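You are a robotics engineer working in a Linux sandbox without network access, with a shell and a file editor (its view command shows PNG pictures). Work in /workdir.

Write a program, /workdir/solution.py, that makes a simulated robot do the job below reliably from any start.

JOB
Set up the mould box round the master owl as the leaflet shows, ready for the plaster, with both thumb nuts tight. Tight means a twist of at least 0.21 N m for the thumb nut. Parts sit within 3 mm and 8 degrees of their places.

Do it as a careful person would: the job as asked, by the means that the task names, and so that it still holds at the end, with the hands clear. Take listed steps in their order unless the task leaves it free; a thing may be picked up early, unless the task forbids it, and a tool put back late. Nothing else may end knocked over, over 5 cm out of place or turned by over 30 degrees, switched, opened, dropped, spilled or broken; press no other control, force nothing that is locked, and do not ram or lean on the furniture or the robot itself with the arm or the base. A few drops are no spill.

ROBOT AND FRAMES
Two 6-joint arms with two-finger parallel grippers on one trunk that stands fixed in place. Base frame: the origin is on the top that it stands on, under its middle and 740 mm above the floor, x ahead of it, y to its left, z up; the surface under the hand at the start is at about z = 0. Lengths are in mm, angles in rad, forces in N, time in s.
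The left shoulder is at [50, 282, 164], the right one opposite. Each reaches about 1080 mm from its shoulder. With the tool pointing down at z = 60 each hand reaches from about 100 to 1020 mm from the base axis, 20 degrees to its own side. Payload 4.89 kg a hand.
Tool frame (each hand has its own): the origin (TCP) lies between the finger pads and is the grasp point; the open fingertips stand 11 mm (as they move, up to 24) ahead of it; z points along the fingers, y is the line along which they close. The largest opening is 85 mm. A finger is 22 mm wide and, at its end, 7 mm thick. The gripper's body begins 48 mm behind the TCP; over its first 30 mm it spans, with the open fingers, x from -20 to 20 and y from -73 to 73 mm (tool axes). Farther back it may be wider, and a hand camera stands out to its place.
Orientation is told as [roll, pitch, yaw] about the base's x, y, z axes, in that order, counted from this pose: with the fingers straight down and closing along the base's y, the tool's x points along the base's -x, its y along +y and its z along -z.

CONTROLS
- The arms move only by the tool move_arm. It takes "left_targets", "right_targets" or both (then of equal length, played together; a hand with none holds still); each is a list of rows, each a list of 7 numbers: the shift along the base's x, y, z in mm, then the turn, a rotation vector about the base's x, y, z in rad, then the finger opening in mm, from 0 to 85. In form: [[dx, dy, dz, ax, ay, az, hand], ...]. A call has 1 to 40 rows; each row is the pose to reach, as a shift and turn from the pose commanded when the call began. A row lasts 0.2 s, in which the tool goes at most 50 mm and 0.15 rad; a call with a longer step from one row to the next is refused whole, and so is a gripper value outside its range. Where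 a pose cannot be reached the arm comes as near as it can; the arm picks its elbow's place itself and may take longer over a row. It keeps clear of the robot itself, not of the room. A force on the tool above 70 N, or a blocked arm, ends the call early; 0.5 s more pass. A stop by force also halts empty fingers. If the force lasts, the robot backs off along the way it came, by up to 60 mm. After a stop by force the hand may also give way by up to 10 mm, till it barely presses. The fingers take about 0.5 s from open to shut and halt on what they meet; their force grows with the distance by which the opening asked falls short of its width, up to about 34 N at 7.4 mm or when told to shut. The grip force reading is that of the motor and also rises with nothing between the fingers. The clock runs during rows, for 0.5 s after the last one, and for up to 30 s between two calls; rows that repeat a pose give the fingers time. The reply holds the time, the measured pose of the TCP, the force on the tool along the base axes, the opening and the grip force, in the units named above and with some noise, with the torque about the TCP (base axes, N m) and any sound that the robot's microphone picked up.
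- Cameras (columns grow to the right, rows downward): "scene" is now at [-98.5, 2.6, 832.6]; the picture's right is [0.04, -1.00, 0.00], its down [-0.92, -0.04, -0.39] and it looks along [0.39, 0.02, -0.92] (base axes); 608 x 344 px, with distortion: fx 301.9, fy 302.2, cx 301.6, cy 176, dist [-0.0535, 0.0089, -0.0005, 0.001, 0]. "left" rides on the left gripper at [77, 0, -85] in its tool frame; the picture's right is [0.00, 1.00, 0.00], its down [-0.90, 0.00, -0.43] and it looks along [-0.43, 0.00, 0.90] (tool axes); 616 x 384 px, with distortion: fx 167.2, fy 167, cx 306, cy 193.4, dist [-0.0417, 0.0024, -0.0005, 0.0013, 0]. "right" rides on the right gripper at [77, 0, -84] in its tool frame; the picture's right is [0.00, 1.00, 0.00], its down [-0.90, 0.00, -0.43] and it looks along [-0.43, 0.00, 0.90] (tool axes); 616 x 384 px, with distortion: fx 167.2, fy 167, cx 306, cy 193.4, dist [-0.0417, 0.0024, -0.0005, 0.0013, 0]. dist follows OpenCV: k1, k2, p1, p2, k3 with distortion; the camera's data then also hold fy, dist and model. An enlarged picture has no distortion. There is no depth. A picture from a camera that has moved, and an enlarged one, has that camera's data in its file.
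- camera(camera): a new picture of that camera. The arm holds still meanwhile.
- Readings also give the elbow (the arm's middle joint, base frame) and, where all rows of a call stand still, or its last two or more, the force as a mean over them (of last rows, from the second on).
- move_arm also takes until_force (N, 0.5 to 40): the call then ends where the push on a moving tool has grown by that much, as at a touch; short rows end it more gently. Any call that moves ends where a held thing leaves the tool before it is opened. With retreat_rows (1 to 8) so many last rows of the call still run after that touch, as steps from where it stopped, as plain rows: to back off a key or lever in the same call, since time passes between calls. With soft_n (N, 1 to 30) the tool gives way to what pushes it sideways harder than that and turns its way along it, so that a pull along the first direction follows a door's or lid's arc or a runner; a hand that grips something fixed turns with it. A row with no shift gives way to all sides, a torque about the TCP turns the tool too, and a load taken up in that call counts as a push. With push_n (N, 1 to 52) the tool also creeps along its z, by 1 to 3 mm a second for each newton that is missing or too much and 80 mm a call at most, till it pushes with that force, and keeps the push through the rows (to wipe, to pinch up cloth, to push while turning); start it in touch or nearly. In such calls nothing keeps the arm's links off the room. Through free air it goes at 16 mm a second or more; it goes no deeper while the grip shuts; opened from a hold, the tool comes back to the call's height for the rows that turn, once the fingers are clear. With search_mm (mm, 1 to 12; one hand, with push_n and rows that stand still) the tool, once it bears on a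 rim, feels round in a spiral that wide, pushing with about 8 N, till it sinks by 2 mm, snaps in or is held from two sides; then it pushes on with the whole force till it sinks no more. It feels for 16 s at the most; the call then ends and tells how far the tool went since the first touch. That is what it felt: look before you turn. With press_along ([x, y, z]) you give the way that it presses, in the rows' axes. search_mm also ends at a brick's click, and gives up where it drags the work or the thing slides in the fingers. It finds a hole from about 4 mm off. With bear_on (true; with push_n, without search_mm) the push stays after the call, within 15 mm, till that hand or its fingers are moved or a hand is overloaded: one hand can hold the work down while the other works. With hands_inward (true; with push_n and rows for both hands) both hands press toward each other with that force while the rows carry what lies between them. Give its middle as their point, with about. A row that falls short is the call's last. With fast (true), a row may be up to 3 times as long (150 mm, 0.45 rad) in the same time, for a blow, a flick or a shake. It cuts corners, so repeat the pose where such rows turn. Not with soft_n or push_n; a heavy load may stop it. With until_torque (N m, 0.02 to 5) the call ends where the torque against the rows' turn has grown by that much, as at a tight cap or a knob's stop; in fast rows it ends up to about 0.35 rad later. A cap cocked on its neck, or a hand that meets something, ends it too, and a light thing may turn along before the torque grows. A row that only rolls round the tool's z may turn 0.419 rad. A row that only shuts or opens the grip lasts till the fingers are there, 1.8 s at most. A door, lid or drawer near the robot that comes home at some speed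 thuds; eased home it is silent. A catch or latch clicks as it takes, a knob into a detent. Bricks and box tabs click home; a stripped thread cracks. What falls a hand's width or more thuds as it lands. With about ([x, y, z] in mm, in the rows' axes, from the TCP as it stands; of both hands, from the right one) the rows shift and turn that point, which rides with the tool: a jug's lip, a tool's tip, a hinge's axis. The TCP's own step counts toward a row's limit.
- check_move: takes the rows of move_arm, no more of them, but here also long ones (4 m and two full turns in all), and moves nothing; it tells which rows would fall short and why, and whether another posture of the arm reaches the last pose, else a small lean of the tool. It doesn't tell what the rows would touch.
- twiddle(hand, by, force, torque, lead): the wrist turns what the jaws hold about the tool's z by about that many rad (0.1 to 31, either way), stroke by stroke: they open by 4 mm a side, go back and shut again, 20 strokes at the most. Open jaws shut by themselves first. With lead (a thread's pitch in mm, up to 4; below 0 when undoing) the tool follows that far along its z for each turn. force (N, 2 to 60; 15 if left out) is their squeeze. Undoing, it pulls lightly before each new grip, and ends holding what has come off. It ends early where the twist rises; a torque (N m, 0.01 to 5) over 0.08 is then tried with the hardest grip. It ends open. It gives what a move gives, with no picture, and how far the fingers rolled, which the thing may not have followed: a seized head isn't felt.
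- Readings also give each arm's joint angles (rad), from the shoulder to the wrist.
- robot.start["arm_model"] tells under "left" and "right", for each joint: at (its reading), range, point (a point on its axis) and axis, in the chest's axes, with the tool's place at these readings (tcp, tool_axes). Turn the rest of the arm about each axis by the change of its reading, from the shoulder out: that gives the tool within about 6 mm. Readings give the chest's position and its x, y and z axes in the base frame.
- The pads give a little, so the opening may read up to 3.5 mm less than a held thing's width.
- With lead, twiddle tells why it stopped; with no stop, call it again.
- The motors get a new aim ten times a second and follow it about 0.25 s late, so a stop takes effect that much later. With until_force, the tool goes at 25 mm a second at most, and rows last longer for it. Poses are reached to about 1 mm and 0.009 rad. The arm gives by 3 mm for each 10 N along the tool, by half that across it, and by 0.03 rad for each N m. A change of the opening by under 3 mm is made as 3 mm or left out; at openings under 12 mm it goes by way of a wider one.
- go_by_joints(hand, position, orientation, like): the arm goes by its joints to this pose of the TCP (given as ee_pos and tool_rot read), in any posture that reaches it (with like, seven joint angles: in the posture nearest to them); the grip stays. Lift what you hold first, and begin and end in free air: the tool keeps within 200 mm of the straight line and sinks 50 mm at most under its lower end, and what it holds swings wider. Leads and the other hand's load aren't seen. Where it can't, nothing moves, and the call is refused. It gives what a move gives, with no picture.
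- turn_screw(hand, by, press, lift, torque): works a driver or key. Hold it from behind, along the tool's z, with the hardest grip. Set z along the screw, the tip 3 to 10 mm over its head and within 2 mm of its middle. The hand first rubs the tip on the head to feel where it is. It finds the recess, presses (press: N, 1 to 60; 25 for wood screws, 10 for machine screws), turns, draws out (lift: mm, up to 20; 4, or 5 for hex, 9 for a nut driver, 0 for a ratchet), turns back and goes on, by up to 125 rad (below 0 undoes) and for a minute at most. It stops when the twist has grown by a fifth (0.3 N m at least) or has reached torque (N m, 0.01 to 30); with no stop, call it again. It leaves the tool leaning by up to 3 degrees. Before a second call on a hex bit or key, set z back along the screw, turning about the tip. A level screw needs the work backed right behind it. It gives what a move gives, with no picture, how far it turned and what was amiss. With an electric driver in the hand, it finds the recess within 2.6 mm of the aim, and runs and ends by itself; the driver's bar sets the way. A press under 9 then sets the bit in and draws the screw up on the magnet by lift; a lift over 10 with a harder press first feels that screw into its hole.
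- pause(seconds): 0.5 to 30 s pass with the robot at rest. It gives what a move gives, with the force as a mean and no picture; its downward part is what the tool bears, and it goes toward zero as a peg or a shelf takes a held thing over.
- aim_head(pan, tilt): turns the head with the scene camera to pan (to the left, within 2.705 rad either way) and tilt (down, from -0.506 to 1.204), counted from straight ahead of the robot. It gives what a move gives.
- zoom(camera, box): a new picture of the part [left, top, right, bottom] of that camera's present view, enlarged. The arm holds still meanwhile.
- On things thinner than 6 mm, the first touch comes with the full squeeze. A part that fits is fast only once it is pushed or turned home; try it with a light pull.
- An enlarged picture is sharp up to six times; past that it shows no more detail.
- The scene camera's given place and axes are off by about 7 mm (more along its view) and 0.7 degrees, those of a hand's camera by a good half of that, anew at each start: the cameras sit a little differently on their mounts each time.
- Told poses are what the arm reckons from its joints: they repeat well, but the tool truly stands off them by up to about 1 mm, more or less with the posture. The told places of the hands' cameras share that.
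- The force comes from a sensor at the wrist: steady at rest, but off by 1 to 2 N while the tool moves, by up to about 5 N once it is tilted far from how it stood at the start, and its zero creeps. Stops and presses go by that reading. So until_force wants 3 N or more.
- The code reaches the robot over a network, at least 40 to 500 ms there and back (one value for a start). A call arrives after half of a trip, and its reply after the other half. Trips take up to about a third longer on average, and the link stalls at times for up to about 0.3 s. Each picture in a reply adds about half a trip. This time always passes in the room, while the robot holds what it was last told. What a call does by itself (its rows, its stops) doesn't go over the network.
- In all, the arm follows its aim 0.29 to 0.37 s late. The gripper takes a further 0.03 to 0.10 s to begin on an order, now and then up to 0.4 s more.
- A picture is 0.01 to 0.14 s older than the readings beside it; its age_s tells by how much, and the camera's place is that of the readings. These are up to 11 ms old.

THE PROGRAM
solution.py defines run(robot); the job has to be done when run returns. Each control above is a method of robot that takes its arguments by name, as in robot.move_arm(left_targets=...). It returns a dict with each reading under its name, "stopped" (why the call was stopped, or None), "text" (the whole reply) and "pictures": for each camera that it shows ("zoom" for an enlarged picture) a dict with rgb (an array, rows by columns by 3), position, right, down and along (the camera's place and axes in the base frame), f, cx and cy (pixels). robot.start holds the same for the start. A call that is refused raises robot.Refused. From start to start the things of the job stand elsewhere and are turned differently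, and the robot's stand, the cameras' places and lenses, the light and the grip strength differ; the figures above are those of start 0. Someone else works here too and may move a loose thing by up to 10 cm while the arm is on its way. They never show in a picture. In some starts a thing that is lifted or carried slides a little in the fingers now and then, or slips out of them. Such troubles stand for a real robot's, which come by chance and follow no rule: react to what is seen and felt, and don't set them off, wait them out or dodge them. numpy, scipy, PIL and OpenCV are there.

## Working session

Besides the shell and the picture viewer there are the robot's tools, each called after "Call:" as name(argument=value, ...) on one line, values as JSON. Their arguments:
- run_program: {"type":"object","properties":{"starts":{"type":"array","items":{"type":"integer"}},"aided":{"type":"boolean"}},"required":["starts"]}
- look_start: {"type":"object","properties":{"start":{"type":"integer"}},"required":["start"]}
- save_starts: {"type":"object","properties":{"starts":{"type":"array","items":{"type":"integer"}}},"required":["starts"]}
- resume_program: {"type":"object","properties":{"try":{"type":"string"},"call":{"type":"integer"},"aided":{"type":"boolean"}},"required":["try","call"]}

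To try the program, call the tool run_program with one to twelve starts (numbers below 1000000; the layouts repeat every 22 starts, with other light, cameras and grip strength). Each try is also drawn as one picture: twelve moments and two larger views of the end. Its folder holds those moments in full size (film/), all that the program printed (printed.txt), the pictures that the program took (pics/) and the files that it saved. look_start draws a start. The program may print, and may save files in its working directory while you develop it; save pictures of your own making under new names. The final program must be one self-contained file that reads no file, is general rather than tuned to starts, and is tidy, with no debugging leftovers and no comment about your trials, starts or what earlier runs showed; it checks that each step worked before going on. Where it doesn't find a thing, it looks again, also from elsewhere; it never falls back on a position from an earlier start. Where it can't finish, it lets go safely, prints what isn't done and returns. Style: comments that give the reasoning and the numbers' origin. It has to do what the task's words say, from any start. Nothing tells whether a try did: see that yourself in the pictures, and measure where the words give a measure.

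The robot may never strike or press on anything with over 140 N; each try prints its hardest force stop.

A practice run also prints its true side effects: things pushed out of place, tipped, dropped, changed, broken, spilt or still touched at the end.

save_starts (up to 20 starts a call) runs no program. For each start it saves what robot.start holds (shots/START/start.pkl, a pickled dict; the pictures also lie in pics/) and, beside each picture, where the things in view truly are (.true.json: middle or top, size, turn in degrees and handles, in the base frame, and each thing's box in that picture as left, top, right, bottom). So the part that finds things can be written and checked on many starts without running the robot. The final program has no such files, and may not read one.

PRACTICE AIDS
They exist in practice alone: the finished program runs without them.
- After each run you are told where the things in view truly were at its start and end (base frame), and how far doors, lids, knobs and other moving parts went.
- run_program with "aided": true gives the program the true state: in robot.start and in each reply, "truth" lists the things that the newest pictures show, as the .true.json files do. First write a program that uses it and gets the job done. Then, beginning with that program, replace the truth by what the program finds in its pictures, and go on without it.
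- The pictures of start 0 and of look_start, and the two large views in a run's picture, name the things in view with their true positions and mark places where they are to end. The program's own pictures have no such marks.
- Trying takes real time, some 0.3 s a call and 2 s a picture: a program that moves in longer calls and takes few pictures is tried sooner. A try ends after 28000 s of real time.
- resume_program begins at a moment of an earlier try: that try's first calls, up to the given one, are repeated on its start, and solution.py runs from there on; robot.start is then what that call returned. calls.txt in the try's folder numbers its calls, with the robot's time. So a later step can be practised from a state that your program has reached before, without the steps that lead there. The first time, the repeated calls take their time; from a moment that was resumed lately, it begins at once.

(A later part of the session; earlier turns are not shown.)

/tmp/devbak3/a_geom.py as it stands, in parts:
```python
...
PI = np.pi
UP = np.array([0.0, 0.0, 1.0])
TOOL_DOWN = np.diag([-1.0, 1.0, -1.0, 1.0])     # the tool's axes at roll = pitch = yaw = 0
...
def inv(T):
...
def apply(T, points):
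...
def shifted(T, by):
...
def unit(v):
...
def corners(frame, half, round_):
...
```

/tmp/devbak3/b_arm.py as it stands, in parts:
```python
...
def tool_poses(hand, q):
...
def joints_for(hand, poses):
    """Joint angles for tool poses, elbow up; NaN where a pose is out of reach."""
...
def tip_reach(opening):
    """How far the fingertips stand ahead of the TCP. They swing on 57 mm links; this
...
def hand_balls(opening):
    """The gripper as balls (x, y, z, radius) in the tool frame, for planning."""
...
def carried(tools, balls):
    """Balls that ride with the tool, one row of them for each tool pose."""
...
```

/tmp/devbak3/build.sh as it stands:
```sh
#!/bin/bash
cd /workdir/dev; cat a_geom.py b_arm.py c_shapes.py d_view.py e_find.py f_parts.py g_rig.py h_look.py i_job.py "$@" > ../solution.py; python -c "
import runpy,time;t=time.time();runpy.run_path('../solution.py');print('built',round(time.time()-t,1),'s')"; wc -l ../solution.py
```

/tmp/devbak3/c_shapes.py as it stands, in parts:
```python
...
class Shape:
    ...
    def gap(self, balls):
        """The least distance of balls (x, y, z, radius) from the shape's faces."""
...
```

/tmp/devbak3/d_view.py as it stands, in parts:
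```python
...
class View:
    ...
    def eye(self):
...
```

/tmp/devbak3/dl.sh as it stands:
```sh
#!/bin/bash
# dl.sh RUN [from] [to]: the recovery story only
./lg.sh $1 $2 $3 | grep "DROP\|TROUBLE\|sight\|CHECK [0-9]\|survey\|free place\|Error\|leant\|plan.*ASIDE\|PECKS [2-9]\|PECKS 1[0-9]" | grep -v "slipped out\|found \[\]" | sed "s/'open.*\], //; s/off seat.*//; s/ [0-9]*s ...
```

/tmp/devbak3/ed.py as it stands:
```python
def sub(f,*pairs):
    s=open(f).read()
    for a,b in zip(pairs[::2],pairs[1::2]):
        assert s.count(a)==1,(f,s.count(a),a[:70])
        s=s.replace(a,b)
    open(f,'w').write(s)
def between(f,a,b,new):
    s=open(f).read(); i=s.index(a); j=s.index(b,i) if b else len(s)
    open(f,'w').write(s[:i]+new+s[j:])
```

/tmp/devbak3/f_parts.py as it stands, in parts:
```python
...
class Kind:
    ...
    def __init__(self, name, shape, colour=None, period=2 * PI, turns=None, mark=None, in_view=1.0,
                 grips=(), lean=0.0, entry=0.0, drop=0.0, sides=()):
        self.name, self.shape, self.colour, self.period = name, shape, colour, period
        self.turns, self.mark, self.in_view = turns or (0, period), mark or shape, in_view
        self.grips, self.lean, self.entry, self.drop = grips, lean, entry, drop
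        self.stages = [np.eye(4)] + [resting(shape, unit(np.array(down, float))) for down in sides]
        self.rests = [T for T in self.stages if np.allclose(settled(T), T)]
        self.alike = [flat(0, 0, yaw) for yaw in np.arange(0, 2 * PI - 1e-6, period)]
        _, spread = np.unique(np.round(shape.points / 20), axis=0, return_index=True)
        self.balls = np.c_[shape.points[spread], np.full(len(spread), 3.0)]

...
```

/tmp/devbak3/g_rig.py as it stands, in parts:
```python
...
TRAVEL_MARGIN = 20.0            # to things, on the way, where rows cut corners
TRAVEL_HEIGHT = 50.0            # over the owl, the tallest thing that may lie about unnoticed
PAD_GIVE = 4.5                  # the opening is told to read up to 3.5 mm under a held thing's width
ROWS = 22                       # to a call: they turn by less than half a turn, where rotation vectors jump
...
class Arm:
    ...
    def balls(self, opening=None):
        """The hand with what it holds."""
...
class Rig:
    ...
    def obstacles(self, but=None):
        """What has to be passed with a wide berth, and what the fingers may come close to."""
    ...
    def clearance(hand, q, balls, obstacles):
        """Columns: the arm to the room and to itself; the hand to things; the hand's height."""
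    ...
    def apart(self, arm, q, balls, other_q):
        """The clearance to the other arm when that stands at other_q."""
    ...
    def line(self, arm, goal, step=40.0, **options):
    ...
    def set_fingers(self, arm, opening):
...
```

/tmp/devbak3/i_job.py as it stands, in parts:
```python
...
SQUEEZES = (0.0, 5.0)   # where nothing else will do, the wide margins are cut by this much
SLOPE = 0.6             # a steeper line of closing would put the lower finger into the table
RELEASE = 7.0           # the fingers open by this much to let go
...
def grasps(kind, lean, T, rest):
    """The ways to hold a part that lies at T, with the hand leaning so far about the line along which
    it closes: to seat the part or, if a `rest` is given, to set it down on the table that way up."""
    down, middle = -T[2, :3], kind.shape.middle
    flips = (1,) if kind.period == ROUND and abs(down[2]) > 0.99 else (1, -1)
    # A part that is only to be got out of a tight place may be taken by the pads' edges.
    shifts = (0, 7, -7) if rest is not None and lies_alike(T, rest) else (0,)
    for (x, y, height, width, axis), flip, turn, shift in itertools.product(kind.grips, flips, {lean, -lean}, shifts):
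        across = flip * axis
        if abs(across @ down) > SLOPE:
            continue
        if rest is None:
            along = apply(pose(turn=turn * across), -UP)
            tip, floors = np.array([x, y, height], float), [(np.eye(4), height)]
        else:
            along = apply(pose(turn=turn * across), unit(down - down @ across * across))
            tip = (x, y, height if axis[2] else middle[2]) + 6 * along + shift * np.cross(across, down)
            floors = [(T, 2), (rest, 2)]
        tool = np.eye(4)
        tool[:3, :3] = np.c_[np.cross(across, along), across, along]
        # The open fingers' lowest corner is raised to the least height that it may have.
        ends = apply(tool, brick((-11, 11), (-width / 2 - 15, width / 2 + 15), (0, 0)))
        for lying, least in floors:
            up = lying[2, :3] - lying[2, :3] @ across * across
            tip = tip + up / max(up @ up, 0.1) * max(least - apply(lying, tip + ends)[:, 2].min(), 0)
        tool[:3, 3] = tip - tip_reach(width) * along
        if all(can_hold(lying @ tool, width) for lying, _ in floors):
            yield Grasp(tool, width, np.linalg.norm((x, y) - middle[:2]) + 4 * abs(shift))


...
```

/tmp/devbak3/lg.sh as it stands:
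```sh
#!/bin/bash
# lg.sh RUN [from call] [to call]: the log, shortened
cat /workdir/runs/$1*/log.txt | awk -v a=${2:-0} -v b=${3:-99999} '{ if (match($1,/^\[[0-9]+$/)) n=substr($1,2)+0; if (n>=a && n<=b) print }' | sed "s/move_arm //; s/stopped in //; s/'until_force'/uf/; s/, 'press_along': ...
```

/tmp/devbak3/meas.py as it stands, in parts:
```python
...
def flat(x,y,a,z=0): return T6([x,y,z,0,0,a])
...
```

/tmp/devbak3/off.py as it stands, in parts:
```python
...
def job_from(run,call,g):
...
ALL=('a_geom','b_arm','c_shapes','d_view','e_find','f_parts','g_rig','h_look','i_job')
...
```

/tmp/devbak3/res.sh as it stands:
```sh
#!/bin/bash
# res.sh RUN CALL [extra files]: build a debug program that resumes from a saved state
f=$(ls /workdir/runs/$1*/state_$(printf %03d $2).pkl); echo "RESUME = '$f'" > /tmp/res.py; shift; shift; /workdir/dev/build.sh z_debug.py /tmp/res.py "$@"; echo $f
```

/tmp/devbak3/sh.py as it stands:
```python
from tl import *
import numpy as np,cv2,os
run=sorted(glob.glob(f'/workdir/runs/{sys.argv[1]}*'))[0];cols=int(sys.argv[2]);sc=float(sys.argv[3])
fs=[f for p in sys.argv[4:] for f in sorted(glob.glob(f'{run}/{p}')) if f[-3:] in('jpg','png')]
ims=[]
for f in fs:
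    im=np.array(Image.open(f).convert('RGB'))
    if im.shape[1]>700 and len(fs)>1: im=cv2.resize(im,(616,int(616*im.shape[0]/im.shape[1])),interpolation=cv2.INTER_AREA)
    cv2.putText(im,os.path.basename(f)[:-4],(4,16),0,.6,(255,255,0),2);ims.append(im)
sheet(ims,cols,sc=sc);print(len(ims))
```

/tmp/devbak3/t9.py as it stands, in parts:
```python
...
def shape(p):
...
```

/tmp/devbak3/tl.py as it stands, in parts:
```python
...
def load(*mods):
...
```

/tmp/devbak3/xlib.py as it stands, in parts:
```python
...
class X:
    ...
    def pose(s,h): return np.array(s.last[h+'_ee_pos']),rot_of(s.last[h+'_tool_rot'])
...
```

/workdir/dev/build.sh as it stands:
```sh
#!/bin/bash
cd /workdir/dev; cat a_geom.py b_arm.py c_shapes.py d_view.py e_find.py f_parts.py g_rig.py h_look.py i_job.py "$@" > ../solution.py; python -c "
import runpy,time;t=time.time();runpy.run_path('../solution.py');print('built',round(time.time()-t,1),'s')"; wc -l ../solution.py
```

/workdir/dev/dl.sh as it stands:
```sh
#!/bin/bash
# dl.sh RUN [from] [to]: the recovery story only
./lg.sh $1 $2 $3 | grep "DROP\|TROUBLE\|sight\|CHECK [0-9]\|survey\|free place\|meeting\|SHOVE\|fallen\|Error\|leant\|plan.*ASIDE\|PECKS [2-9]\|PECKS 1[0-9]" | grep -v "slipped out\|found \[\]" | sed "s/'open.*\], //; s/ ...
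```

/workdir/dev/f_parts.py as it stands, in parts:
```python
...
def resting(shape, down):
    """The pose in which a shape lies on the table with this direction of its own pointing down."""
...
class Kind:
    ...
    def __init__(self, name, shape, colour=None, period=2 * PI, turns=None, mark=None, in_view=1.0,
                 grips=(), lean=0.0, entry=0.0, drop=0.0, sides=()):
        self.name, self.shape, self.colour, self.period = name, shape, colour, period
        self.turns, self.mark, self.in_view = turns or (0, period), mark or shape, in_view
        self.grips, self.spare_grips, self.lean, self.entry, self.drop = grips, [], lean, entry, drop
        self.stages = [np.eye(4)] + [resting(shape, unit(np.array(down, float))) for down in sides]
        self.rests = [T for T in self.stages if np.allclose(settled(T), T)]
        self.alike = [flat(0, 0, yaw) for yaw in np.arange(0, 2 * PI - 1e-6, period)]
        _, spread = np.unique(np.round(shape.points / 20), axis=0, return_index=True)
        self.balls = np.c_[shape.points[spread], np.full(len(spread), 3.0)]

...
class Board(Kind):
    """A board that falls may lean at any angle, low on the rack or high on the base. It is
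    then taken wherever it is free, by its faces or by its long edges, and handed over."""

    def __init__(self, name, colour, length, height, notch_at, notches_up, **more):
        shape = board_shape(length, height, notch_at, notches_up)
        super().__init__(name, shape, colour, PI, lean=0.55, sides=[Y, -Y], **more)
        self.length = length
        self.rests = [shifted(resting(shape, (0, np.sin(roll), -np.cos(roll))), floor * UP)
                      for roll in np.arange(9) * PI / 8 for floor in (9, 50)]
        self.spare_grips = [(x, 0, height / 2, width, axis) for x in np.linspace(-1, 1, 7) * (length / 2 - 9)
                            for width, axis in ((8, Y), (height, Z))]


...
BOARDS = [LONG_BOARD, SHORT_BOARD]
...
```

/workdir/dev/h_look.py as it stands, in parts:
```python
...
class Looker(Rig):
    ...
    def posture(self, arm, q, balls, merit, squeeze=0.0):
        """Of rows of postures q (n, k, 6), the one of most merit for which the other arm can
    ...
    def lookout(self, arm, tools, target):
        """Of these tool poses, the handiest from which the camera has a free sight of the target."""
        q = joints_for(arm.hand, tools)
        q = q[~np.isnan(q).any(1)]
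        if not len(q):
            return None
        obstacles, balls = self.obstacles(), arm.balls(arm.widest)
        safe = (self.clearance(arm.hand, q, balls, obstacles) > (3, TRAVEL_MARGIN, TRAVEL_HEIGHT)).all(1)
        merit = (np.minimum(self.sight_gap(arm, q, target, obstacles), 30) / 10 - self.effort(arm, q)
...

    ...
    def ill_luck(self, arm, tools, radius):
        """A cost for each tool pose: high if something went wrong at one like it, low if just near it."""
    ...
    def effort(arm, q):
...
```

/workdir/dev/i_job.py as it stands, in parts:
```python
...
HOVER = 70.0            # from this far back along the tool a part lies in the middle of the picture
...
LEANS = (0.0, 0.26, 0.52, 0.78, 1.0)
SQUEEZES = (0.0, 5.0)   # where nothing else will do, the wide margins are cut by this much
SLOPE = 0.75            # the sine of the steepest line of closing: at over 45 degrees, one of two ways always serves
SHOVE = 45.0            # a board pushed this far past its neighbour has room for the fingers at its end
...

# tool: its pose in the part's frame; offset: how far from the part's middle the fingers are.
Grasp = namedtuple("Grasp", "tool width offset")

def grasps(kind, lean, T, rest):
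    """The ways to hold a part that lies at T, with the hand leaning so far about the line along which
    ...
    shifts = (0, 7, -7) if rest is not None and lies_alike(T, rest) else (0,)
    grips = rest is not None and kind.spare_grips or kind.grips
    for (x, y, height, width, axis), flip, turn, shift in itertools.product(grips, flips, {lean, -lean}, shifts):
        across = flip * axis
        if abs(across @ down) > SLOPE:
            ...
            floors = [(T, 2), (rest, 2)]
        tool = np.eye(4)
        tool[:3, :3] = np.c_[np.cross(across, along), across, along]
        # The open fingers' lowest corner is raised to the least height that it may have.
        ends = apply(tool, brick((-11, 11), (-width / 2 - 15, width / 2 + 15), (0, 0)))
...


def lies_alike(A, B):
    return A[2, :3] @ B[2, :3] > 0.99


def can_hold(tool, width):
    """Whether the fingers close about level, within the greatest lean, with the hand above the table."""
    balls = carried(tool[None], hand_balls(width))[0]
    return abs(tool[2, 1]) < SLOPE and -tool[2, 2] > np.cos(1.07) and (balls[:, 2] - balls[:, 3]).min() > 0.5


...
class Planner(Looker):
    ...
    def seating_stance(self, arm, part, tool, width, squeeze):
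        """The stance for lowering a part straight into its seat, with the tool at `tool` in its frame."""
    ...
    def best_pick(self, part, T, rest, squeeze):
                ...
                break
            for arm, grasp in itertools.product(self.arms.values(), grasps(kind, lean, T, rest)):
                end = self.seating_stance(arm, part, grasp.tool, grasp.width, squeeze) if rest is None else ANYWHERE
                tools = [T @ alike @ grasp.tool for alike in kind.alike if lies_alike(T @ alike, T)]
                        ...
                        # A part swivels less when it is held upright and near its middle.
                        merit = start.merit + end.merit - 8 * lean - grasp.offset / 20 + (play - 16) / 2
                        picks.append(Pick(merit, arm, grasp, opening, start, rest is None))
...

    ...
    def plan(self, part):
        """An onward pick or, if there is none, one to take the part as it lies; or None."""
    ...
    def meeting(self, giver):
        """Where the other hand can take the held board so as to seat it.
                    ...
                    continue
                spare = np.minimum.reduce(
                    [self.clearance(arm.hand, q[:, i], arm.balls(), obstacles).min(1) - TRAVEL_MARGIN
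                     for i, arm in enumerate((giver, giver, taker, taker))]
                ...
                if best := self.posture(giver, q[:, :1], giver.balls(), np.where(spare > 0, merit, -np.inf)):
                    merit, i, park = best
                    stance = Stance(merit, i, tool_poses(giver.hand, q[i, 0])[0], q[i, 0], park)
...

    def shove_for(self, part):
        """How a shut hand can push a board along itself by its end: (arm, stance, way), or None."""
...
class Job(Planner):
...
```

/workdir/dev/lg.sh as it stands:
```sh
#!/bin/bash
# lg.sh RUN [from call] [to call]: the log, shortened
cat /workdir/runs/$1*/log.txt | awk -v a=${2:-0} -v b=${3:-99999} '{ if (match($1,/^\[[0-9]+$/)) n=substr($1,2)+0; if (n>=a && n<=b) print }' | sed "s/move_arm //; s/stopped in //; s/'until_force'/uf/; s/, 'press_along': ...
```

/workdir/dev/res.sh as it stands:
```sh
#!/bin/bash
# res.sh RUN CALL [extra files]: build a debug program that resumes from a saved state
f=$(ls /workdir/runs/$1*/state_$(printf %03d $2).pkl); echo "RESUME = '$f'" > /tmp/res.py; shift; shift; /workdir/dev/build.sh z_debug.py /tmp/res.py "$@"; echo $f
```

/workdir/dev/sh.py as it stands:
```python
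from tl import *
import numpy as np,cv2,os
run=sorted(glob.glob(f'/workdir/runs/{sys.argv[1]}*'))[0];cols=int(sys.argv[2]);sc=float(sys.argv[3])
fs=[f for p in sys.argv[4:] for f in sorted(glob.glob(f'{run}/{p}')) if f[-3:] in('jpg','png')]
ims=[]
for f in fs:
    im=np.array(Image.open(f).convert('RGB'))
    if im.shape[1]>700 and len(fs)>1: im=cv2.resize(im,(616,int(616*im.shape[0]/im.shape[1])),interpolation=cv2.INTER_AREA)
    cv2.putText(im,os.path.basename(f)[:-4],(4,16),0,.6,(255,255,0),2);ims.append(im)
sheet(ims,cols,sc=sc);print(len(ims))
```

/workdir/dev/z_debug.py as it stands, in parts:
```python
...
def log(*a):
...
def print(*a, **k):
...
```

```bash
cd /workdir/dev; cat > /tmp/p.py <<'E'
from ed import *
sub('f_parts.py',
'''        self.grips, self.spare_grips, self.lean, self.entry, self.drop = grips, [], lean, entry, drop
''','''        self.grips, self.lean, self.entry, self.drop = grips, lean, entry, drop
''',
'''    """A board that falls may lean at any angle, low on the rack or high on the base. It is
    then taken wherever it is free, by its faces or by its long edges, and handed over."""
''','''    """A board that falls may come to lean at any angle, low on the rack or high on the base."""
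''',
'''        self.spare_grips = [(x, 0, height / 2, width, axis) for x in np.linspace(-1, 1, 7) * (length / 2 - 9)
                            for width, axis in ((8, Y), (height, Z))]
''','')
sub('i_job.py',
'''SLOPE = 0.75            # the sine of the steepest line of closing: at over 45 degrees, one of two ways always serves''',
'''SLOPE = 0.6             # a steeper line of closing would put the lower finger into the table''',
'''    grips = rest is not None and kind.spare_grips or kind.grips
    for (x, y, height, width, axis), flip, turn, shift in itertools.product(grips, flips, {lean, -lean}, shifts):''',
'''    for (x, y, height, width, axis), flip, turn, shift in itertools.product(kind.grips, flips, {lean, -lean}, shifts):''',
'''        tool = np.eye(4)
        tool[:3, :3] = np.c_[np.cross(across, along), across, along]
''','''        tool = tool_axes(across, along)
''',
'''def lies_alike(A, B):''','''def tool_axes(across, along):
    tool = np.eye(4)
    tool[:3, :3] = np.c_[np.cross(across, along), across, along]
    return tool


def fallen_grasps(kind, lean, T, things):
    """The ways to hold a fallen board for the other hand, anywhere along its length: by its faces, or else
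    by its long edges. Where one of those lies on the table, the pads take them aslant, by two corners."""
    corners_ = kind.shape.cloud - kind.shape.middle
    # roll: round the board's length, from its top edge; bite: how far the fingertips pass the first touch.
    ways = [(roll, 20, 0) for roll in (0, PI)] + [
        (side * PI / 2 + slant, bite, 160 - 10 * bite + 100 * abs(slant))
        for side in (1, -1) for slant in (0, 0.2, -0.2, 0.4, -0.4) for bite in (10, 6, 4.5)]
    for (roll, bite, cost), flip, turn in itertools.product(ways, (1, -1), {lean, -lean}):
        _, across, inward = (pose(turn=roll * X)[:3, :3] * (1, flip, -1)).T
        wide, deep = corners_ @ across, corners_ @ inward
        depth = bite + max(deep[side * wide > wide.max() - 0.1].min() for side in (1, -1))
        along, width = apply(pose(turn=turn * across), inward), np.ptp(wide)
        for x in np.linspace(-1, 1, 7) * (kind.length / 2 - 10):
            tip = kind.shape.middle + x * X + depth * inward
            tool = shifted(tool_axes(across, along), tip - tip_reach(width) * along)
            if can_hold(T @ tool, width, 1) and things.gap(carried((T @ tool)[None], hand_balls(width)))[0] > 0.5:
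                yield Grasp(tool, width, abs(x) + cost)


def lies_alike(A, B):''',
'''def can_hold(tool, width):''','''def can_hold(tool, width, slope=SLOPE):''',
'''abs(tool[2, 1]) < SLOPE and''','''abs(tool[2, 1]) < slope and''',
'''            for arm, grasp in itertools.product(self.arms.values(), grasps(kind, lean, T, rest)):
''','''            fallen = rest is not None and kind in BOARDS
            ways = fallen_grasps(kind, lean, T, self.obstacles(part)[1]) if fallen else grasps(kind, lean, T, rest)
            for arm, grasp in itertools.product(self.arms.values(), ways):
''',
'''# tool: its pose in the part's frame; offset: how far from the part's middle the fingers are.
Grasp = namedtuple("Grasp", "tool width offset")''','''# tool: its pose in the part's frame; cost: the fingers' distance from the part's middle, plus as much for other faults.
Grasp = namedtuple("Grasp", "tool width cost")''',
'grasp.offset / 20','grasp.cost / 20')
E
PYTHONPATH=.:$PYTHONPATH python /tmp/p.py
cat > /tmp/t2.py <<'E'
from off import *
load(*ALL)
J=job_from('026_start28',332,globals())
def show(b,name):
    t0=time.time(); p=J.plan(b); s='%-22s %.1fs '%(name,time.time()-t0)
    if p:
        g=p.grasp; s+='%s %s w%.1f cost %.0f tool %s z %s'%(p.arm.hand,'seat' if p.to_seat else 'over',g.width,g.cost,g.tool[:3,3],g.tool[:3,2])
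        if not p.to_seat:
            a=p.arm; a.held,a.grip,a.gripped,o=b,inv(g.tool),g.width,a.opening; a.opening=0; t0=time.time()
            try: m=J.meeting(a); s+=' meet %.1f %.1fs'%(m[0].merit,time.time()-t0)
            except Trouble as e: s+=' NO MEETING'
            a.held=None; a.opening=o
    else:
        v=J.shove_for(b); s+='shove '+str(v and (v[0].hand,v[2]))
    print(s,flush=True)
def drop(b,T):
    things=J.obstacles(b)[1]; pts=np.c_[b.kind.shape.points,np.zeros(len(b.kind.shape.points))]
    T=shifted(T,-apply(T,b.kind.shape.cloud)[:,2].min()*UP)
    while things.gap(carried(T[None],pts))[0]<-0.1: T=shifted(T,0.3*UP)
    return T
b=J.parts[8]; slot=b.T; b.host=None
for roll in (.3,.6,.8,1.0,1.3,PI/2,PI/2+.2,PI/2+.3,PI/2+.45):
    b.T=drop(b,slot@pose((0,8,0),(-roll,0,0))); show(b,'long out %.2f z%.0f'%(roll,apply(b.T,b.kind.shape.cloud)[:,2].min()))
b.T=drop(b,slot@pose((0,30,0),(-PI/2,0,0))); show(b,'long flat')
for dx in (0,45):
  for roll in (.6,.9,1.1):
    y=-46+4.5+70*np.sin(roll)+4*np.cos(roll)
    b.T=drop(b,slot@pose((dx,y,0),(roll,0,0))); show(b,'long in %d %.2f z%.0f'%(dx,roll,apply(b.T,b.kind.shape.cloud)[:,2].min()))
J=job_from('026_start28',374,globals()); b=J.parts[10]; slot=b.T; b.host=None
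for dx in (0,45,-45):
  for roll in (.6,.9,1.1):
    y=-46+4.5+62*np.sin(roll)+4*np.cos(roll)
    b.T=drop(b,slot@pose((dx,y,0),(roll,0,0))); show(b,'short in %d %.2f z%.0f'%(dx,roll,apply(b.T,b.kind.shape.cloud)[:,2].min()))
b.T=drop(b,slot@pose((0,0,0),(-PI/2,0,0))); show(b,'short flat on rack')
E
PYTHONPATH=.:$PYTHONPATH python /tmp/t2.py
```

```text
long out 0.30 z18      0.4s left seat w8.0 cost 0 tool [ 0.    0.   72.84] z [ 0.  0. -1.]
long out 0.60 z18      0.2s left seat w8.0 cost 0 tool [ 0.    0.   72.84] z [ 0.  0. -1.]
long out 0.80 z18      0.4s left over w8.2 cost 0 tool [ 0.    0.   74.84] z [ 0.  0. -1.] NO MEETING
long out 1.00 z18      8.6s left over w70.2 cost 165 tool [96.49  1.3  34.74] z [-0.7   0.7  -0.14] meet 14.8 4.1s
long out 1.30 z18      3.5s left over w67.7 cost 140 tool [ 0.   -1.15 35.49] z [ 0.    0.92 -0.39] NO MEETING
long out 1.57 z18      4.4s left over w70.2 cost 120 tool [ 0.   -7.25 36.47] z [ 0.    0.98 -0.2 ] NO MEETING
long out 1.77 z14      5.1s left over w70.0 cost 60 tool [  0.  -10.5  35. ] z [ 0.  1. -0.] NO MEETING
long out 1.87 z12      4.9s left over w70.0 cost 60 tool [  0.  -10.5  35. ] z [ 0.  1. -0.] NO MEETING
long out 2.02 z11      5.5s left over w70.0 cost 60 tool [  0.  -10.5  35. ] z [ 0.  1. -0.] NO MEETING
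long flat              5.8s left over w70.0 cost 115 tool [  0. -16.  35.] z [ 0.  1. -0.] NO MEETING
long in 0 0.60 z18     3.4s left over w70.0 cost 157 tool [56.67 14.5  35.  ] z [ 0. -1. -0.] meet 14.8 3.9s
long in 0 0.90 z18     2.3s shove ('right', array([-12.81,  53.49,  -0.  ]))
long in 0 1.10 z0      1.0s shove ('right', array([-12.81,  53.49,  -0.  ]))
long in 45 0.60 z18    4.0s right over w8.2 cost 85 tool [78.61  0.   74.01] z [ 0.26  0.   -0.97] NO MEETING
long in 45 0.90 z18    3.5s right over w8.2 cost 85 tool [78.61  0.   74.01] z [ 0.26  0.   -0.97] NO MEETING
long in 45 1.10 z18    7.8s right over w67.7 cost 225 tool [85.    1.15 35.49] z [ 0.   -0.92 -0.39] meet 14.1 4.1s
short in 0 0.60 z18    1.0s left over w62.0 cost 120 tool [60.   12.74 31.  ] z [ 0. -1. -0.] meet 10.6 1.4s
short in 0 0.90 z18    2.2s shove ('right', array([-12.81,  53.49,  -0.  ]))
short in 0 1.10 z18    2.1s shove ('right', array([-12.81,  53.49,  -0.  ]))
short in 45 0.60 z18   2.5s right over w8.2 cost 60 tool [60.    0.   66.84] z [ 0.  0. -1.] NO MEETING
short in 45 0.90 z18   2.3s left over w62.0 cost 120 tool [60.   12.74 31.  ] z [ 0. -1. -0.] meet 10.6 1.1s
short in 45 1.10 z18   1.9s right over w62.0 cost 120 tool [60.   12.74 31.  ] z [ 0. -1. -0.] meet 9.6 0.9s
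short in -45 0.60 z18  1.7s left over w62.0 cost 80 tool [-20.    12.74  31.  ] z [ 0. -1. -0.] meet 4.7 0.9s
short in -45 0.90 z18  8.0s right over w62.4 cost 140 tool [-60.     6.28  32.27] z [ 0.   -0.98 -0.2 ] meet 9.8 1.2s
short in -45 1.10 z18  2.1s right over w62.0 cost 120 tool [-60.    12.74  31.  ] z [ 0. -1. -0.] meet 9.5 1.1s
short flat on rack     2.0s right over w62.4 cost 140 tool [60.   -6.28 32.27] z [ 0.    0.98 -0.2 ] meet 10.1 1.2s
```

```bash
cd /workdir/dev; cat > /tmp/t3.py <<'E'
from off import *
load(*ALL)
J=job_from('026_start28',374,globals()); part=J.parts[10]; kind=part.kind; part.host=None
giver,taker=J.arms['right'],J.arms['left']
mine=pose((60,0,66.84))@TOOL_DOWN
giver.held,giver.grip,giver.gripped,giver.opening=part,inv(mine),8,0
back=pose((0,0,-HOVER)); obstacles=J.obstacles()
places = np.array([flat(x, 0, yaw, z) for x in (380, 500) for z in (170, 250) for yaw in np.arange(24) * PI / 12])
for grasp in (grasp for lean in LEANS[:3] for grasp in grasps(kind, lean, np.eye(4), None)):
    end = J.seating_stance(taker, part, grasp.tool, grasp.width, SQUEEZES[-1])
    for alike in kind.alike[1:]:
        its=alike@grasp.tool
        boards = places @ resting(kind.shape, unit(mine[:3, 2] + its[:3, 2]))
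        q = np.stack([joints_for(arm.hand, boards @ tool @ way) for arm, tool in ((giver, mine), (taker, its)) for way in (np.eye(4), back)], 1)
        q = q[np.abs(q[:, ::2] - q[:, 1::2]).max((1, 2)) < 1]
        s=np.array([J.clearance(arm.hand, q[:, i], arm.balls(), obstacles).min(1) - TRAVEL_MARGIN for i, arm in enumerate((giver, giver, taker, taker))]+ [J.apart(giver, q[:, i], hand_balls(85), q[:, j]) for i, j in ((0, 2), (0, 3), (1, 2))])
        print(bool(end),its[:3,3],its[:3,0],len(q),s[:,s.min(0).argmax()].round())
E
PYTHONPATH=.:$PYTHONPATH python /tmp/t3.py
```

```text
True [-26.     0.    64.84] [ 1. -0.  0.] 84 [  4.   4.   4.   4. -87. -80. -84.]
True [-26.     0.    64.84] [-1.  0.  0.] 84 [  4.   4.   4.   4. -87. -76. -84.]
True [-32.39   0.    66.83] [ 0.97 -0.    0.26] 86 [  4.   4.   4.   4. -59. -33. -41.]
False [-19.61   0.    66.83] [ 0.97 -0.   -0.26] 84 [   4.    4.    4.    4. -111. -114. -112.]
False [-19.61   0.    66.83] [-0.97  0.    0.26] 84 [   4.    4.    4.    4. -111. -114. -112.]
True [-32.39   0.    66.83] [-0.97  0.   -0.26] 86 [  4.   4.   4.  -1. -55. -33. -33.]
True [-38.34   0.    67.02] [ 0.87 -0.    0.5 ] 86 [  4.   4.   4.   4. -43. -42. -24.]
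False [-13.66   0.    67.02] [ 0.87 -0.   -0.5 ] 84 [   4.    4.    4.    4. -133. -118. -116.]
False [-13.66   0.    67.02] [-0.87  0.    0.5 ] 84 [   4.    4.    4.    4. -133. -118. -116.]
True [-38.34   0.    67.02] [-0.87  0.   -0.5 ] 86 [  4.   4.   4.   4. -21.   1.   3.]
```

```bash
cd /workdir/dev; cat > /tmp/p.py <<'E'
from ed import *
between('i_job.py','def fallen_grasps','def lies_alike','''def fallen_grasps(kind, lean, T, things):
    """The ways to hold a fallen board for the other hand: by its faces, or else by its long edges.
    Where one of those edges lies on the table, the pads take them aslant, by two corners."""
    corners_ = kind.shape.cloud - kind.shape.middle
    # roll: round the board's length, from its top edge; bite: how far the fingertips pass the first touch;
    # aside: how far from the board's middle the wrist has to be, to leave room for the other hand.
    ways = [(roll, 20, 120, 0) for roll in (0, PI)] + [
        (side * PI / 2 + slant, bite, 35, 160 - 10 * bite + 100 * abs(slant))
        for side in (1, -1) for slant in (0, 0.2, -0.2, 0.4, -0.4) for bite in (10, 6, 4.5)]
    for (roll, bite, aside, cost), flip, turn in itertools.product(ways, (1, -1), {lean, -lean}):
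        _, across, inward = (pose(turn=roll * X)[:3, :3] * (1, flip, -1)).T
        wide, deep = corners_ @ across, corners_ @ inward
        depth = bite + max(deep[side * wide > wide.max() - 0.1].min() for side in (1, -1))
        along, width = apply(pose(turn=turn * across), inward), np.ptp(wide)
        for x in np.linspace(-1, 1, 7) * (kind.length / 2 - 10):
            tip = kind.shape.middle + x * X + depth * inward
            tool = shifted(tool_axes(across, along), tip - tip_reach(width) * along)
            if (np.sign(x) * (x - 140 * along[0]) > aside and can_hold(T @ tool, width, 1)
                    and things.gap(carried((T @ tool)[None], hand_balls(width)))[0] > 0.5):
                yield Grasp(tool, width, abs(x) + cost)


''')
between('i_job.py','''                spare = np.minimum.reduce(
''','''                    merit, i, park = best''','''                safe = np.all([self.clearance(arm.hand, q[:, i], arm.balls(), obstacles) > TRAVEL_MARGINS
                               for i, arm in enumerate((giver, giver, taker, taker))], axis=(0, 2))
                spare = np.minimum.reduce([self.apart(giver, q[:, i], hand_balls(85), q[:, j])
                                           for i, j in ((0, 2), (0, 3), (1, 2))])
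                merit = (end.merit + np.minimum(spare, 20) / 2 - self.effort(giver, q[:, 0])
                         - self.ill_luck(taker, tool_poses(taker.hand, q[:, 2]), 45))
                if best := self.posture(giver, q[:, :1], giver.balls(), np.where(safe & (spare > 0), merit, -np.inf)):
''')
sub('g_rig.py','''PAD_GIVE = 4.5 ''','''TRAVEL_MARGINS = (3.0, TRAVEL_MARGIN, TRAVEL_HEIGHT)
PAD_GIVE = 4.5 ''')
sub('h_look.py','> (3, TRAVEL_MARGIN, TRAVEL_HEIGHT)).all(1)','> TRAVEL_MARGINS).all(1)')
E
PYTHONPATH=.:$PYTHONPATH python /tmp/p.py; PYTHONPATH=.:$PYTHONPATH python /tmp/t2.py
```

```text
long out 0.30 z18      0.3s left seat w8.0 cost 0 tool [ 0.    0.   72.84] z [ 0.  0. -1.]
long out 0.60 z18      0.2s left seat w8.0 cost 0 tool [ 0.    0.   72.84] z [ 0.  0. -1.]
long out 0.80 z18      3.5s left over w67.7 cost 185 tool [97.03  7.09 32.  ] z [-0.7   0.65 -0.28] meet 22.9 3.9s
long out 1.00 z18      6.3s left over w70.2 cost 165 tool [96.49  1.3  34.74] z [-0.7   0.7  -0.14] meet 22.8 3.4s
long out 1.30 z18      11.8s left over w67.7 cost 157 tool [56.67  2.53 33.93] z [ 0.    0.92 -0.39] meet 14.6 3.7s
long out 1.57 z18      3.0s left over w70.2 cost 137 tool [56.67 -3.33 35.67] z [ 0.    0.98 -0.2 ] meet 21.6 3.8s
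long out 1.77 z14      3.3s left over w70.0 cost 117 tool [ 56.67 -10.5   35.  ] z [ 0.  1. -0.] meet 22.7 3.6s
long out 1.87 z12      3.5s left over w70.0 cost 117 tool [ 56.67 -10.5   35.  ] z [ 0.  1. -0.] meet 22.7 3.6s
long out 2.02 z11      3.3s left over w70.0 cost 117 tool [ 56.67 -10.5   35.  ] z [ 0.  1. -0.] meet 22.7 3.7s
long flat              3.2s left over w70.0 cost 117 tool [ 56.67 -10.5   35.  ] z [ 0.  1. -0.] meet 22.7 3.7s
long in 0 0.60 z18     2.4s left over w70.0 cost 157 tool [56.67 14.5  35.  ] z [ 0. -1. -0.] meet 22.7 3.7s
long in 0 0.90 z18     1.2s shove ('right', array([-12.81,  53.49,  -0.  ]))
long in 0 1.10 z0      0.6s shove ('right', array([-12.81,  53.49,  -0.  ]))
long in 45 0.60 z18    4.9s left over w67.7 cost 185 tool [85.   -2.53 33.93] z [ 0.   -0.92 -0.39] meet 22.5 3.6s
long in 45 0.90 z18    5.8s left over w70.0 cost 145 tool [85.  10.5 35. ] z [ 0. -1. -0.] meet 22.7 3.6s
long in 45 1.10 z18    5.9s right over w67.7 cost 225 tool [85.    1.15 35.49] z [ 0.   -0.92 -0.39] meet 22.0 3.4s
short in 0 0.60 z18    0.8s left over w62.0 cost 120 tool [60.   12.74 31.  ] z [ 0. -1. -0.] meet 18.3 1.1s
short in 0 0.90 z18    1.1s shove ('right', array([-12.81,  53.49,  -0.  ]))
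short in 0 1.10 z18    1.1s shove ('right', array([-12.81,  53.49,  -0.  ]))
short in 45 0.60 z18   2.0s left over w62.0 cost 100 tool [40.   12.74 31.  ] z [ 0. -1. -0.] meet 13.7 1.1s
short in 45 0.90 z18   2.2s left over w62.0 cost 120 tool [60.   12.74 31.  ] z [ 0. -1. -0.] meet 18.3 1.1s
short in 45 1.10 z18   1.9s right over w62.0 cost 120 tool [60.   12.74 31.  ] z [ 0. -1. -0.] meet 17.7 1.0s
short in -45 0.60 z18  3.2s right over w60.3 cost 160 tool [-60.     0.71  31.3 ] z [ 0.   -0.92 -0.39] meet 15.8 1.1s
short in -45 0.90 z18  4.4s right over w62.4 cost 140 tool [-60.     6.28  32.27] z [ 0.   -0.98 -0.2 ] meet 17.8 1.1s
short in -45 1.10 z18  1.9s right over w62.0 cost 120 tool [-60.    12.74  31.  ] z [ 0. -1. -0.] meet 17.7 1.0s
short flat on rack     1.5s right over w62.4 cost 140 tool [60.   -6.28 32.27] z [ 0.    0.98 -0.2 ] meet 15.4 1.1s
```

```bash
cd /workdir/dev; cat > y_boards.py <<'E'

# ---- development only: lets each board fall once ----
DROP = dict(done=set())
_back_off = Job.back_off
def back_off(self, arm, way=None):
    part = arm.held; n = part and self.parts.index(part)
    if part and n in (8, 9, 10, 11) and n not in DROP['done']:
        DROP['done'].add(n); rng = np.random.default_rng(int(abs(part.T[0, 3])) + n + 100 * SEED)
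        goal = shifted(arm.tool, -rng.uniform(45, 70) * arm.tool[:3, 2]); self.line(arm, goal, step=20)
        goal = goal @ pose((0, rng.choice((-1, 1)) * rng.uniform(2, 8), 0), (rng.uniform(-.15, .15), rng.uniform(-.3, .3), 0)); self.line(arm, goal)
        log('DROP', n, part.kind.name)
        self.robot.move_arm(**{arm.hand + '_targets': [[0, 0, z, 0, 0, 0, 14] for z in (5, 15, 30, 30)]})
        T, host = part.T, part.host
        self.set_fingers(arm, 0)
    _back_off(self, arm, way)
Job.back_off = back_off
_assemble = Job.assemble
def assemble(self, part):
    if self.parts.index(part) < 12: _assemble(self, part)
Job.assemble = assemble
E
cat > bd.sh <<'E'
#!/bin/bash
# bd.sh RUN SEED: board drop test from the state before the first long board
cd /workdir/dev; c=$(grep -m1 "plan.* 8 long" ../runs/$1*/log.txt | cut -d' ' -f1 | tr -d '['); sed "s/SEED/$2/" y_boards.py > /tmp/y.py; ./res.sh $1 $c /tmp/y.py
E
chmod +x bd.sh; ./bd.sh 026_start28 0
```

```text
built 0.7 s
2250 ../solution.py
/workdir/runs/026_start28/state_332.pkl
```

Call:
resume_program(try="026_start28", call=332, aided=true)

```text
start 28: the program ran to its end; ended at 688 s after 171 calls; force stops 0; side effects: none; picture: runs/028_start28/film.png
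truly, at the start (base frame, mm): mould base middle [331.0, -37.0, 57.0], turned -96.0 degrees; long mould board middle [349.0, 227.0, 41.0], turned -76.0 degrees; short mould board middle [259.0, 205.0, 37.0], turned -76.0 degrees; long mould board middle [393.0, 238.0, 41.0], turned -76.0 degrees; short mould board middle [304.0, 216.0, 37.0], turned -76.0 degrees; clay bed half middle [192.0, -488.0, 8.0], turned -107.0 degrees; clay bed half middle [253.0, -297.0, 8.0], turned -93.0 degrees; master owl middle [170.0, -92.0, 19.0], turned 59.0 degrees; register stud middle [572.0, -429.0, 12.0], turned 39.0 degrees; register stud middle [455.0, -27.0, 12.0], turned -47.0 degrees; register stud middle [84.0, -162.0, 12.0], turned 100.0 degrees; register stud middle [468.0, -88.0, 12.0], turned -59.0 degrees; clamp claw middle [334.0, -280.0, 9.0], turned 48.0 degrees; clamp claw middle [341.0, -468.0, 9.0], turned -109.0 degrees; thumb nut middle [197.0, 143.0, 9.0], turned 11.0 degrees; thumb nut middle [458.0, 147.0, 9.0], turned -72.0 degrees
truly, at the end (base frame, mm): mould base middle [331.0, -37.0, 57.0], turned -96.0 degrees; long mould board middle [282.0, -32.0, 49.0], turned -96.0 degrees; short mould board middle [339.0, 37.0, 53.0], turned -6.0 degrees; long mould board middle [381.0, -42.0, 49.0], turned -96.0 degrees; short mould board middle [324.0, -110.0, 53.0], turned -6.0 degrees; clay bed half middle [309.0, -35.0, 30.0], turned -96.0 degrees; clay bed half middle [354.0, -39.0, 30.0], turned -96.0 degrees; master owl middle [332.0, -26.0, 41.0], turned -95.0 degrees; pouring plug middle [326.0, -86.0, 35.0], turned -96.0 degrees; register stud middle [360.0, -90.0, 40.0], turned 71.0 degrees; register stud middle [294.0, -83.0, 40.0],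 turned -20.0 degrees; register stud middle [370.0, 14.0, 40.0], turned 54.0 degrees; register stud middle [304.0, 20.0, 40.0], turned -60.0 degrees; clamp claw middle [334.0, -280.0, 9.0], turned 48.0 degrees; clamp claw middle [341.0, -468.0, 9.0], turned -109.0 degrees; thumb nut middle [197.0, 143.0, 9.0], turned 11.0 degrees
Not in place: claw, claw, thumb nut, thumb nut.
[503] END 688 s xxxxxxxxxxxx....
```

```bash
cd /workdir/dev; ./dl.sh 028; ./bd.sh 026_start28 1
```

```text
[341] DROP 8 long board
[367] CHECK 8 long board True e 0.99
[370] sight long board [ 0.01 0 -1 ] q 0.96
[380] sight long board [ 0.01 0 -1 ] q 0.95
[398] CHECK 9 long board True e 0.99
[407] DROP 10 short board
[412] sight short board [ 0 -0.01 -1 ] q 0.64
[415] sight short board [-0.04 0.01 -1 ] q 0.88
[418] sight short board [ 0.05 0 -1 ] q 1.00
[437] CHECK 10 short board True e 1.00
[446] DROP 11 short board
[451] sight short board [ 0 0 -1] q 0.50
[454] sight short board [ 0.14 -0.02 -0.99] q 0.60
[457] sight short board [ 0.14 -0.01 -0.99] q 0.50
[460] sight short board LOST q 0.34
[463] fallen (([269.25, 258.62, 18.5 ]), array([-0.21, 0.98, -0.01])) q 0.94
[463] survey found [(short board, 239, 253)] 
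[463] plan 11 short board [239 253 18] (right, lean, 0.21, ASIDE
[466] sight short board [-0.21 0.98 -0.01] q 0.94
[471] meeting (np.float64(12.9), ([382.54, -46.76, 208.81]), array([-0.26, 0 , -0.97]))
[500] CHECK 11 short board True e 0.99
built 0.5 s
2250 ../solution.py
/workdir/runs/026_start28/state_332.pkl
```

Call:
resume_program(try="026_start28", call=332, aided=true)

```text
start 28: the program ran to its end; ended at 909 s after 249 calls; force stops 0; side effects: none; picture: runs/029_start28/film.png
truly, at the start (base frame, mm): mould base middle [331.0, -37.0, 57.0], turned -96.0 degrees; long mould board middle [349.0, 227.0, 41.0], turned -76.0 degrees; short mould board middle [259.0, 205.0, 37.0], turned -76.0 degrees; long mould board middle [393.0, 238.0, 41.0], turned -76.0 degrees; short mould board middle [304.0, 216.0, 37.0], turned -76.0 degrees; clay bed half middle [192.0, -488.0, 8.0], turned -107.0 degrees; clay bed half middle [253.0, -297.0, 8.0], turned -93.0 degrees; master owl middle [170.0, -92.0, 19.0], turned 59.0 degrees; register stud middle [572.0, -429.0, 12.0], turned 39.0 degrees; register stud middle [455.0, -27.0, 12.0], turned -47.0 degrees; register stud middle [84.0, -162.0, 12.0], turned 100.0 degrees; register stud middle [468.0, -88.0, 12.0], turned -59.0 degrees; clamp claw middle [334.0, -280.0, 9.0], turned 48.0 degrees; clamp claw middle [341.0, -468.0, 9.0], turned -109.0 degrees; thumb nut middle [197.0, 143.0, 9.0], turned 11.0 degrees; thumb nut middle [458.0, 147.0, 9.0], turned -72.0 degrees
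truly, at the end (base frame, mm): mould base middle [331.0, -37.0, 57.0], turned -96.0 degrees; long mould board middle [281.0, -32.0, 49.0], turned -96.0 degrees; short mould board middle [176.0, 2.0, 31.0], turned -60.0 degrees; long mould board middle [381.0, -42.0, 49.0], turned 84.0 degrees; short mould board middle [323.0, -110.0, 53.0], turned 174.0 degrees; clay bed half middle [309.0, -35.0, 30.0], turned -96.0 degrees; clay bed half middle [354.0, -39.0, 30.0], turned -96.0 degrees; master owl middle [332.0, -26.0, 41.0], turned -95.0 degrees; pouring plug middle [326.0, -86.0, 35.0], turned -96.0 degrees; register stud middle [360.0, -90.0, 40.0], turned 71.0 degrees; register stud middle [294.0, -83.0, 40.0], turned -20.0 degrees; register stud middle [370.0, 14.0, 40.0], turned 54.0 degrees; register stud middle [304.0, 20.0, 40.0], turned -59.0 degrees; clamp claw middle [334.0, -280.0, 9.0], turned 48.0 degrees; clamp claw middle [341.0, -468.0, 9.0], turned -109.0 degrees; thumb nut middle [197.0, 143.0, 9.0], turned 11.0 degrees
Stopped: the short board could not be seated.
Not in place: short board, claw, claw, thumb nut, thumb nut.
[581] END 909 s xxxxxxxxxxx.....
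```

```bash
cd /workdir/dev; ./dl.sh 029; for r in 026_start31 026_start32 026_start23 026_start7 026_start30 026_start33 026_start27; do grep -m1 "plan.* 8 long" ../runs/$r/log.txt | cut -c1-70; done; ./bd.sh 026_start31 2
```

```text
[341] DROP 8 long board
[346] sight long board LOST q 0.39
[349] fallen (([438.94, 250.04, 14.24]), array([0 , 0.97, 0.26])) q 0.82
[349] survey found [(long board, 406, 242)] 
[349] plan 8 long board [406 242 23] (left, lean, 0.26, ASIDE
[354] sight long board [0 0.96 0.28] q 1.00
[354] plan 8 long board [405 240 24] (left, lean, 0.28, ASIDE
[359] meeting (np.float64(21.7), ([443.75, -14.87, 287.53]), array([ 0., 0., -1]))
[385] CHECK 8 long board True e 0.97
[394] DROP 9 long board
[399] sight long board LOST q 0.32
[402] fallen (([340.03, 238.75, 21.89]), array([ 0., 1., -0])) q 0.72
[402] survey found [(long board, 374, 247)] 
[402] plan 9 long board [374 247 22] (right, lean, 0.01, ASIDE
[405] sight long board [ 0 1 -0] q 0.99
[405] plan 9 long board [375 247 22] (right, lean, 0.0, ASIDE
[410] meeting (np.float64(21.5), ([356.3 , 76.36, 237.17]), array([-0.26, 0 , -0.97]))
[412] TROUBLE no free way was found
[412] meeting (np.float64(21.9), ([554.28, 58.71, 317.17]), array([-0.26, 0 , -0.97]))
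[436] CHECK 9 long board True e 0.91
[443] sight short board [0 -0.16 -0.99] q 0.97
[449] DROP 10 short board
[454] sight short board [ 0 -0.16 -0.99] q 0.61
[459] TROUBLE the fingers closed to 0.0 mm on the short board
[465] sight short board [-0.01 -0.19 -0.98] q 0.60
[468] sight short board LOST q 0.47
[471] fallen (([277.03, 233.45, 33.57]), array([0 , 0.82, -0.58])) q 0.81
[471] survey found [(short board, 302, 239)] 
[471] plan 10 short board [302 239 16] (right, lean, 0.33, ASIDE
[474] sight short board [ 0 0.82 -0.57] q 0.91
[474] plan 10 short board [302 239 16] (right, lean, 0.34, ASIDE
[479] meeting (np.float64(16.7), ([564.82, 16.84, 278.54]), array([ 0.26, 0 , -0.97]))
[506] CHECK 10 short board True e 1.00
[515] sight short board [0 -0.19 -0.98] q 1.00
[521] DROP 11 short board
[526] sight short board [ 0.01 -0.22 -0.97] q 0.74
[570] TROUBLE the short board does not go in
[570] PECKS 16
[571] TROUBLE the short board cannot be handed over
[571] meeting None
[571] TROUBLE the short board could not be seated
[571] free place [179.64 -1.61 0 ]
[259 306s] plan 0.5s 8 long board [479. 246.   6.] ('left', 'lean', 0.
[265 400s] plan 0.3s 8 long board [411. 215.   6.] ('left', 'lean', 0.
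[255 306s] plan 0.3s 8 long board [372. 354.   6.] ('left', 'lean', 0.
[261 339s] plan 0.3s 8 long board [460. 282.   6.] ('right', 'lean', 0
[314 497s] plan 0.3s 8 long board [436. 221.   6.] ('left', 'lean', 0.
[271 472s] plan 0.5s 8 long board [454. 298.   6.] ('left', 'lean', 0.
[251 281s] plan 0.5s 8 long board [481. 326.   6.] ('left', 'lean', 0.
built 0.5 s
2250 ../solution.py
/workdir/runs/026_start31/state_259.pkl
```

```bash
cd /workdir/dev; W=170 ./lg.sh 029 521 575 | awk 'NR<22 || NR>34' | head -60; python sh.py 029 3 0.8 'd526*' 'd454*' 'd465*' 'd53[0-9]_held*' 'd53[0-9]_base*'
```

```text
[521 796s] DROP 11 short board
[523 799s] TROUBLE the short board slipped out of the hand
[523 799s] plan 0.1s 11 short board [261. 205. 6.] ('right', 'lean', 0.2, 'open', 24, 'park', [-0.05, 1.6], 'seat', 'down', array([-0. , -0.19, -0.98]))
[526 801s] sight short board (-2.53 6.95 4.85 | 28 23 43)[ 0.01 -0.22 -0.97] q 0.74
[526 801s] plan 0.2s 11 short board [266. 209. 12.] ('right', 'lean', 0.22, 'open', 24, 'park', [-0.05, 1.6], 'seat', 'down', array([ 0.01, -0.22, -0.97]))
[529 809s] {uf: 5} z 75.50 F [0.4, -0.6, 1.2] M [0.07, 0.07, 0.04] w 24.1 | 
[530 810s] grip 8.1 34.2 [0.7, -0.3, 0.7]
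[534 816s] base (-1.37 0.99 -0.20 | 2 -0 1) z 0.00 e 0.90
[535 816s] held (8.36 -0.02 7.44 | -0 150 4) e 0.99 w 8.1 off seat (-18.98 -1.52 84.52 | 4 152 -6)
[537 818s] base (-0.26 0.19 0.01 | -0 0 -0) z 0.02 e 0.90
[538 818s] held (0.36 0.06 -0.62 | 0 31 -2) e 0.93 w 8.1 off seat (-3.30 -0.43 70.87 | -5 33 4)
[539 820s] lined up (0.24 0.78 65.25 | 7 -2 -3)
[540 824s] {uf: 5} z 129.60 F [0.9, -0.6, 0.1] M [0.08, 0.12, 0.04] w 8.1 | row 16: TOUCH
[542 827s] {uf: 5} z 130.20 F [0.1, -0.9, 1.2] M [0.13, 0.25, 0.04] w 8.1 | row 4: TOUCH
[544 829s] {uf: 5} z 128.30 F [-0.3, -0.2, 0.6] M [0.06, -0.01, 0.0] w 8.1 | row 5: TOUCH
[546 832s] {uf: 5} z 128.80 F [0.4, -1.0, -0.3] M [0.14, 0.04, 0.05] w 8.1 | row 4: TOUCH
[548 835s] {uf: 5} z 127.80 F [0.4, 0.2, -0.3] M [0.06, 0.01, -0.03] w 8.1 | row 5: TOUCH
[550 837s] {uf: 5} z 128.20 F [0.1, -1.9, -0.2] M [0.19, 0.05, 0.03] w 8.1 | row 4: TOUCH
[552 840s] {uf: 5} z 127.00 F [0.3, -0.7, 1.3] M [0.06, 0.15, 0.03] w 8.1 | row 5: TOUCH
[554 843s] {uf: 5} z 127.50 F [0.3, -1.2, -0.3] M [0.18, 0.03, 0.03] w 8.1 | row 4: TOUCH
[556 846s] {uf: 5} z 126.40 F [0.6, -1.0, -0.2] M [0.19, 0.08, 0.03] w 8.1 | row 5: TOUCH
[571 867s] meeting 1.5s None
[571 867s] TROUBLE the short board cannot be handed over
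[571 867s] meeting 1.5s None
[571 867s] TROUBLE the short board cannot be handed over
[571 867s] meeting 1.5s None
[571 867s] TROUBLE the short board cannot be handed over
[571 867s] meeting 1.5s None
[571 867s] TROUBLE the short board cannot be handed over
[571 867s] meeting 1.5s None
[571 867s] TROUBLE the short board cannot be handed over
[571 867s] meeting 1.5s None
[571 867s] TROUBLE the short board cannot be handed over
[571 867s] meeting 1.5s None
[571 867s] TROUBLE the short board cannot be handed over
[571 867s] meeting 1.5s None
[571 867s] TROUBLE the short board cannot be handed over
[571 867s] meeting 1.5s None
[571 867s] TROUBLE the short board cannot be handed over
[571 867s] meeting 1.5s None
[571 867s] TROUBLE the short board cannot be handed over
[571 867s] meeting 1.5s None
[571 867s] TROUBLE the short board could not be seated
[571 867s] free place 0.8s [179.64 -1.61 0. ]
[574 890s] held (2.10 0.47 -3.16 | -0 -44 3) e 0.93 w 8.1 off seat (-161.32 -44.63 47.71 | -15 -41 -947)
[575 896s] {uf: 3} z 89.40 F [0.0, -1.3, -0.2] M [0.18, -0.02, 0.04] w 8.1 | 
7
```

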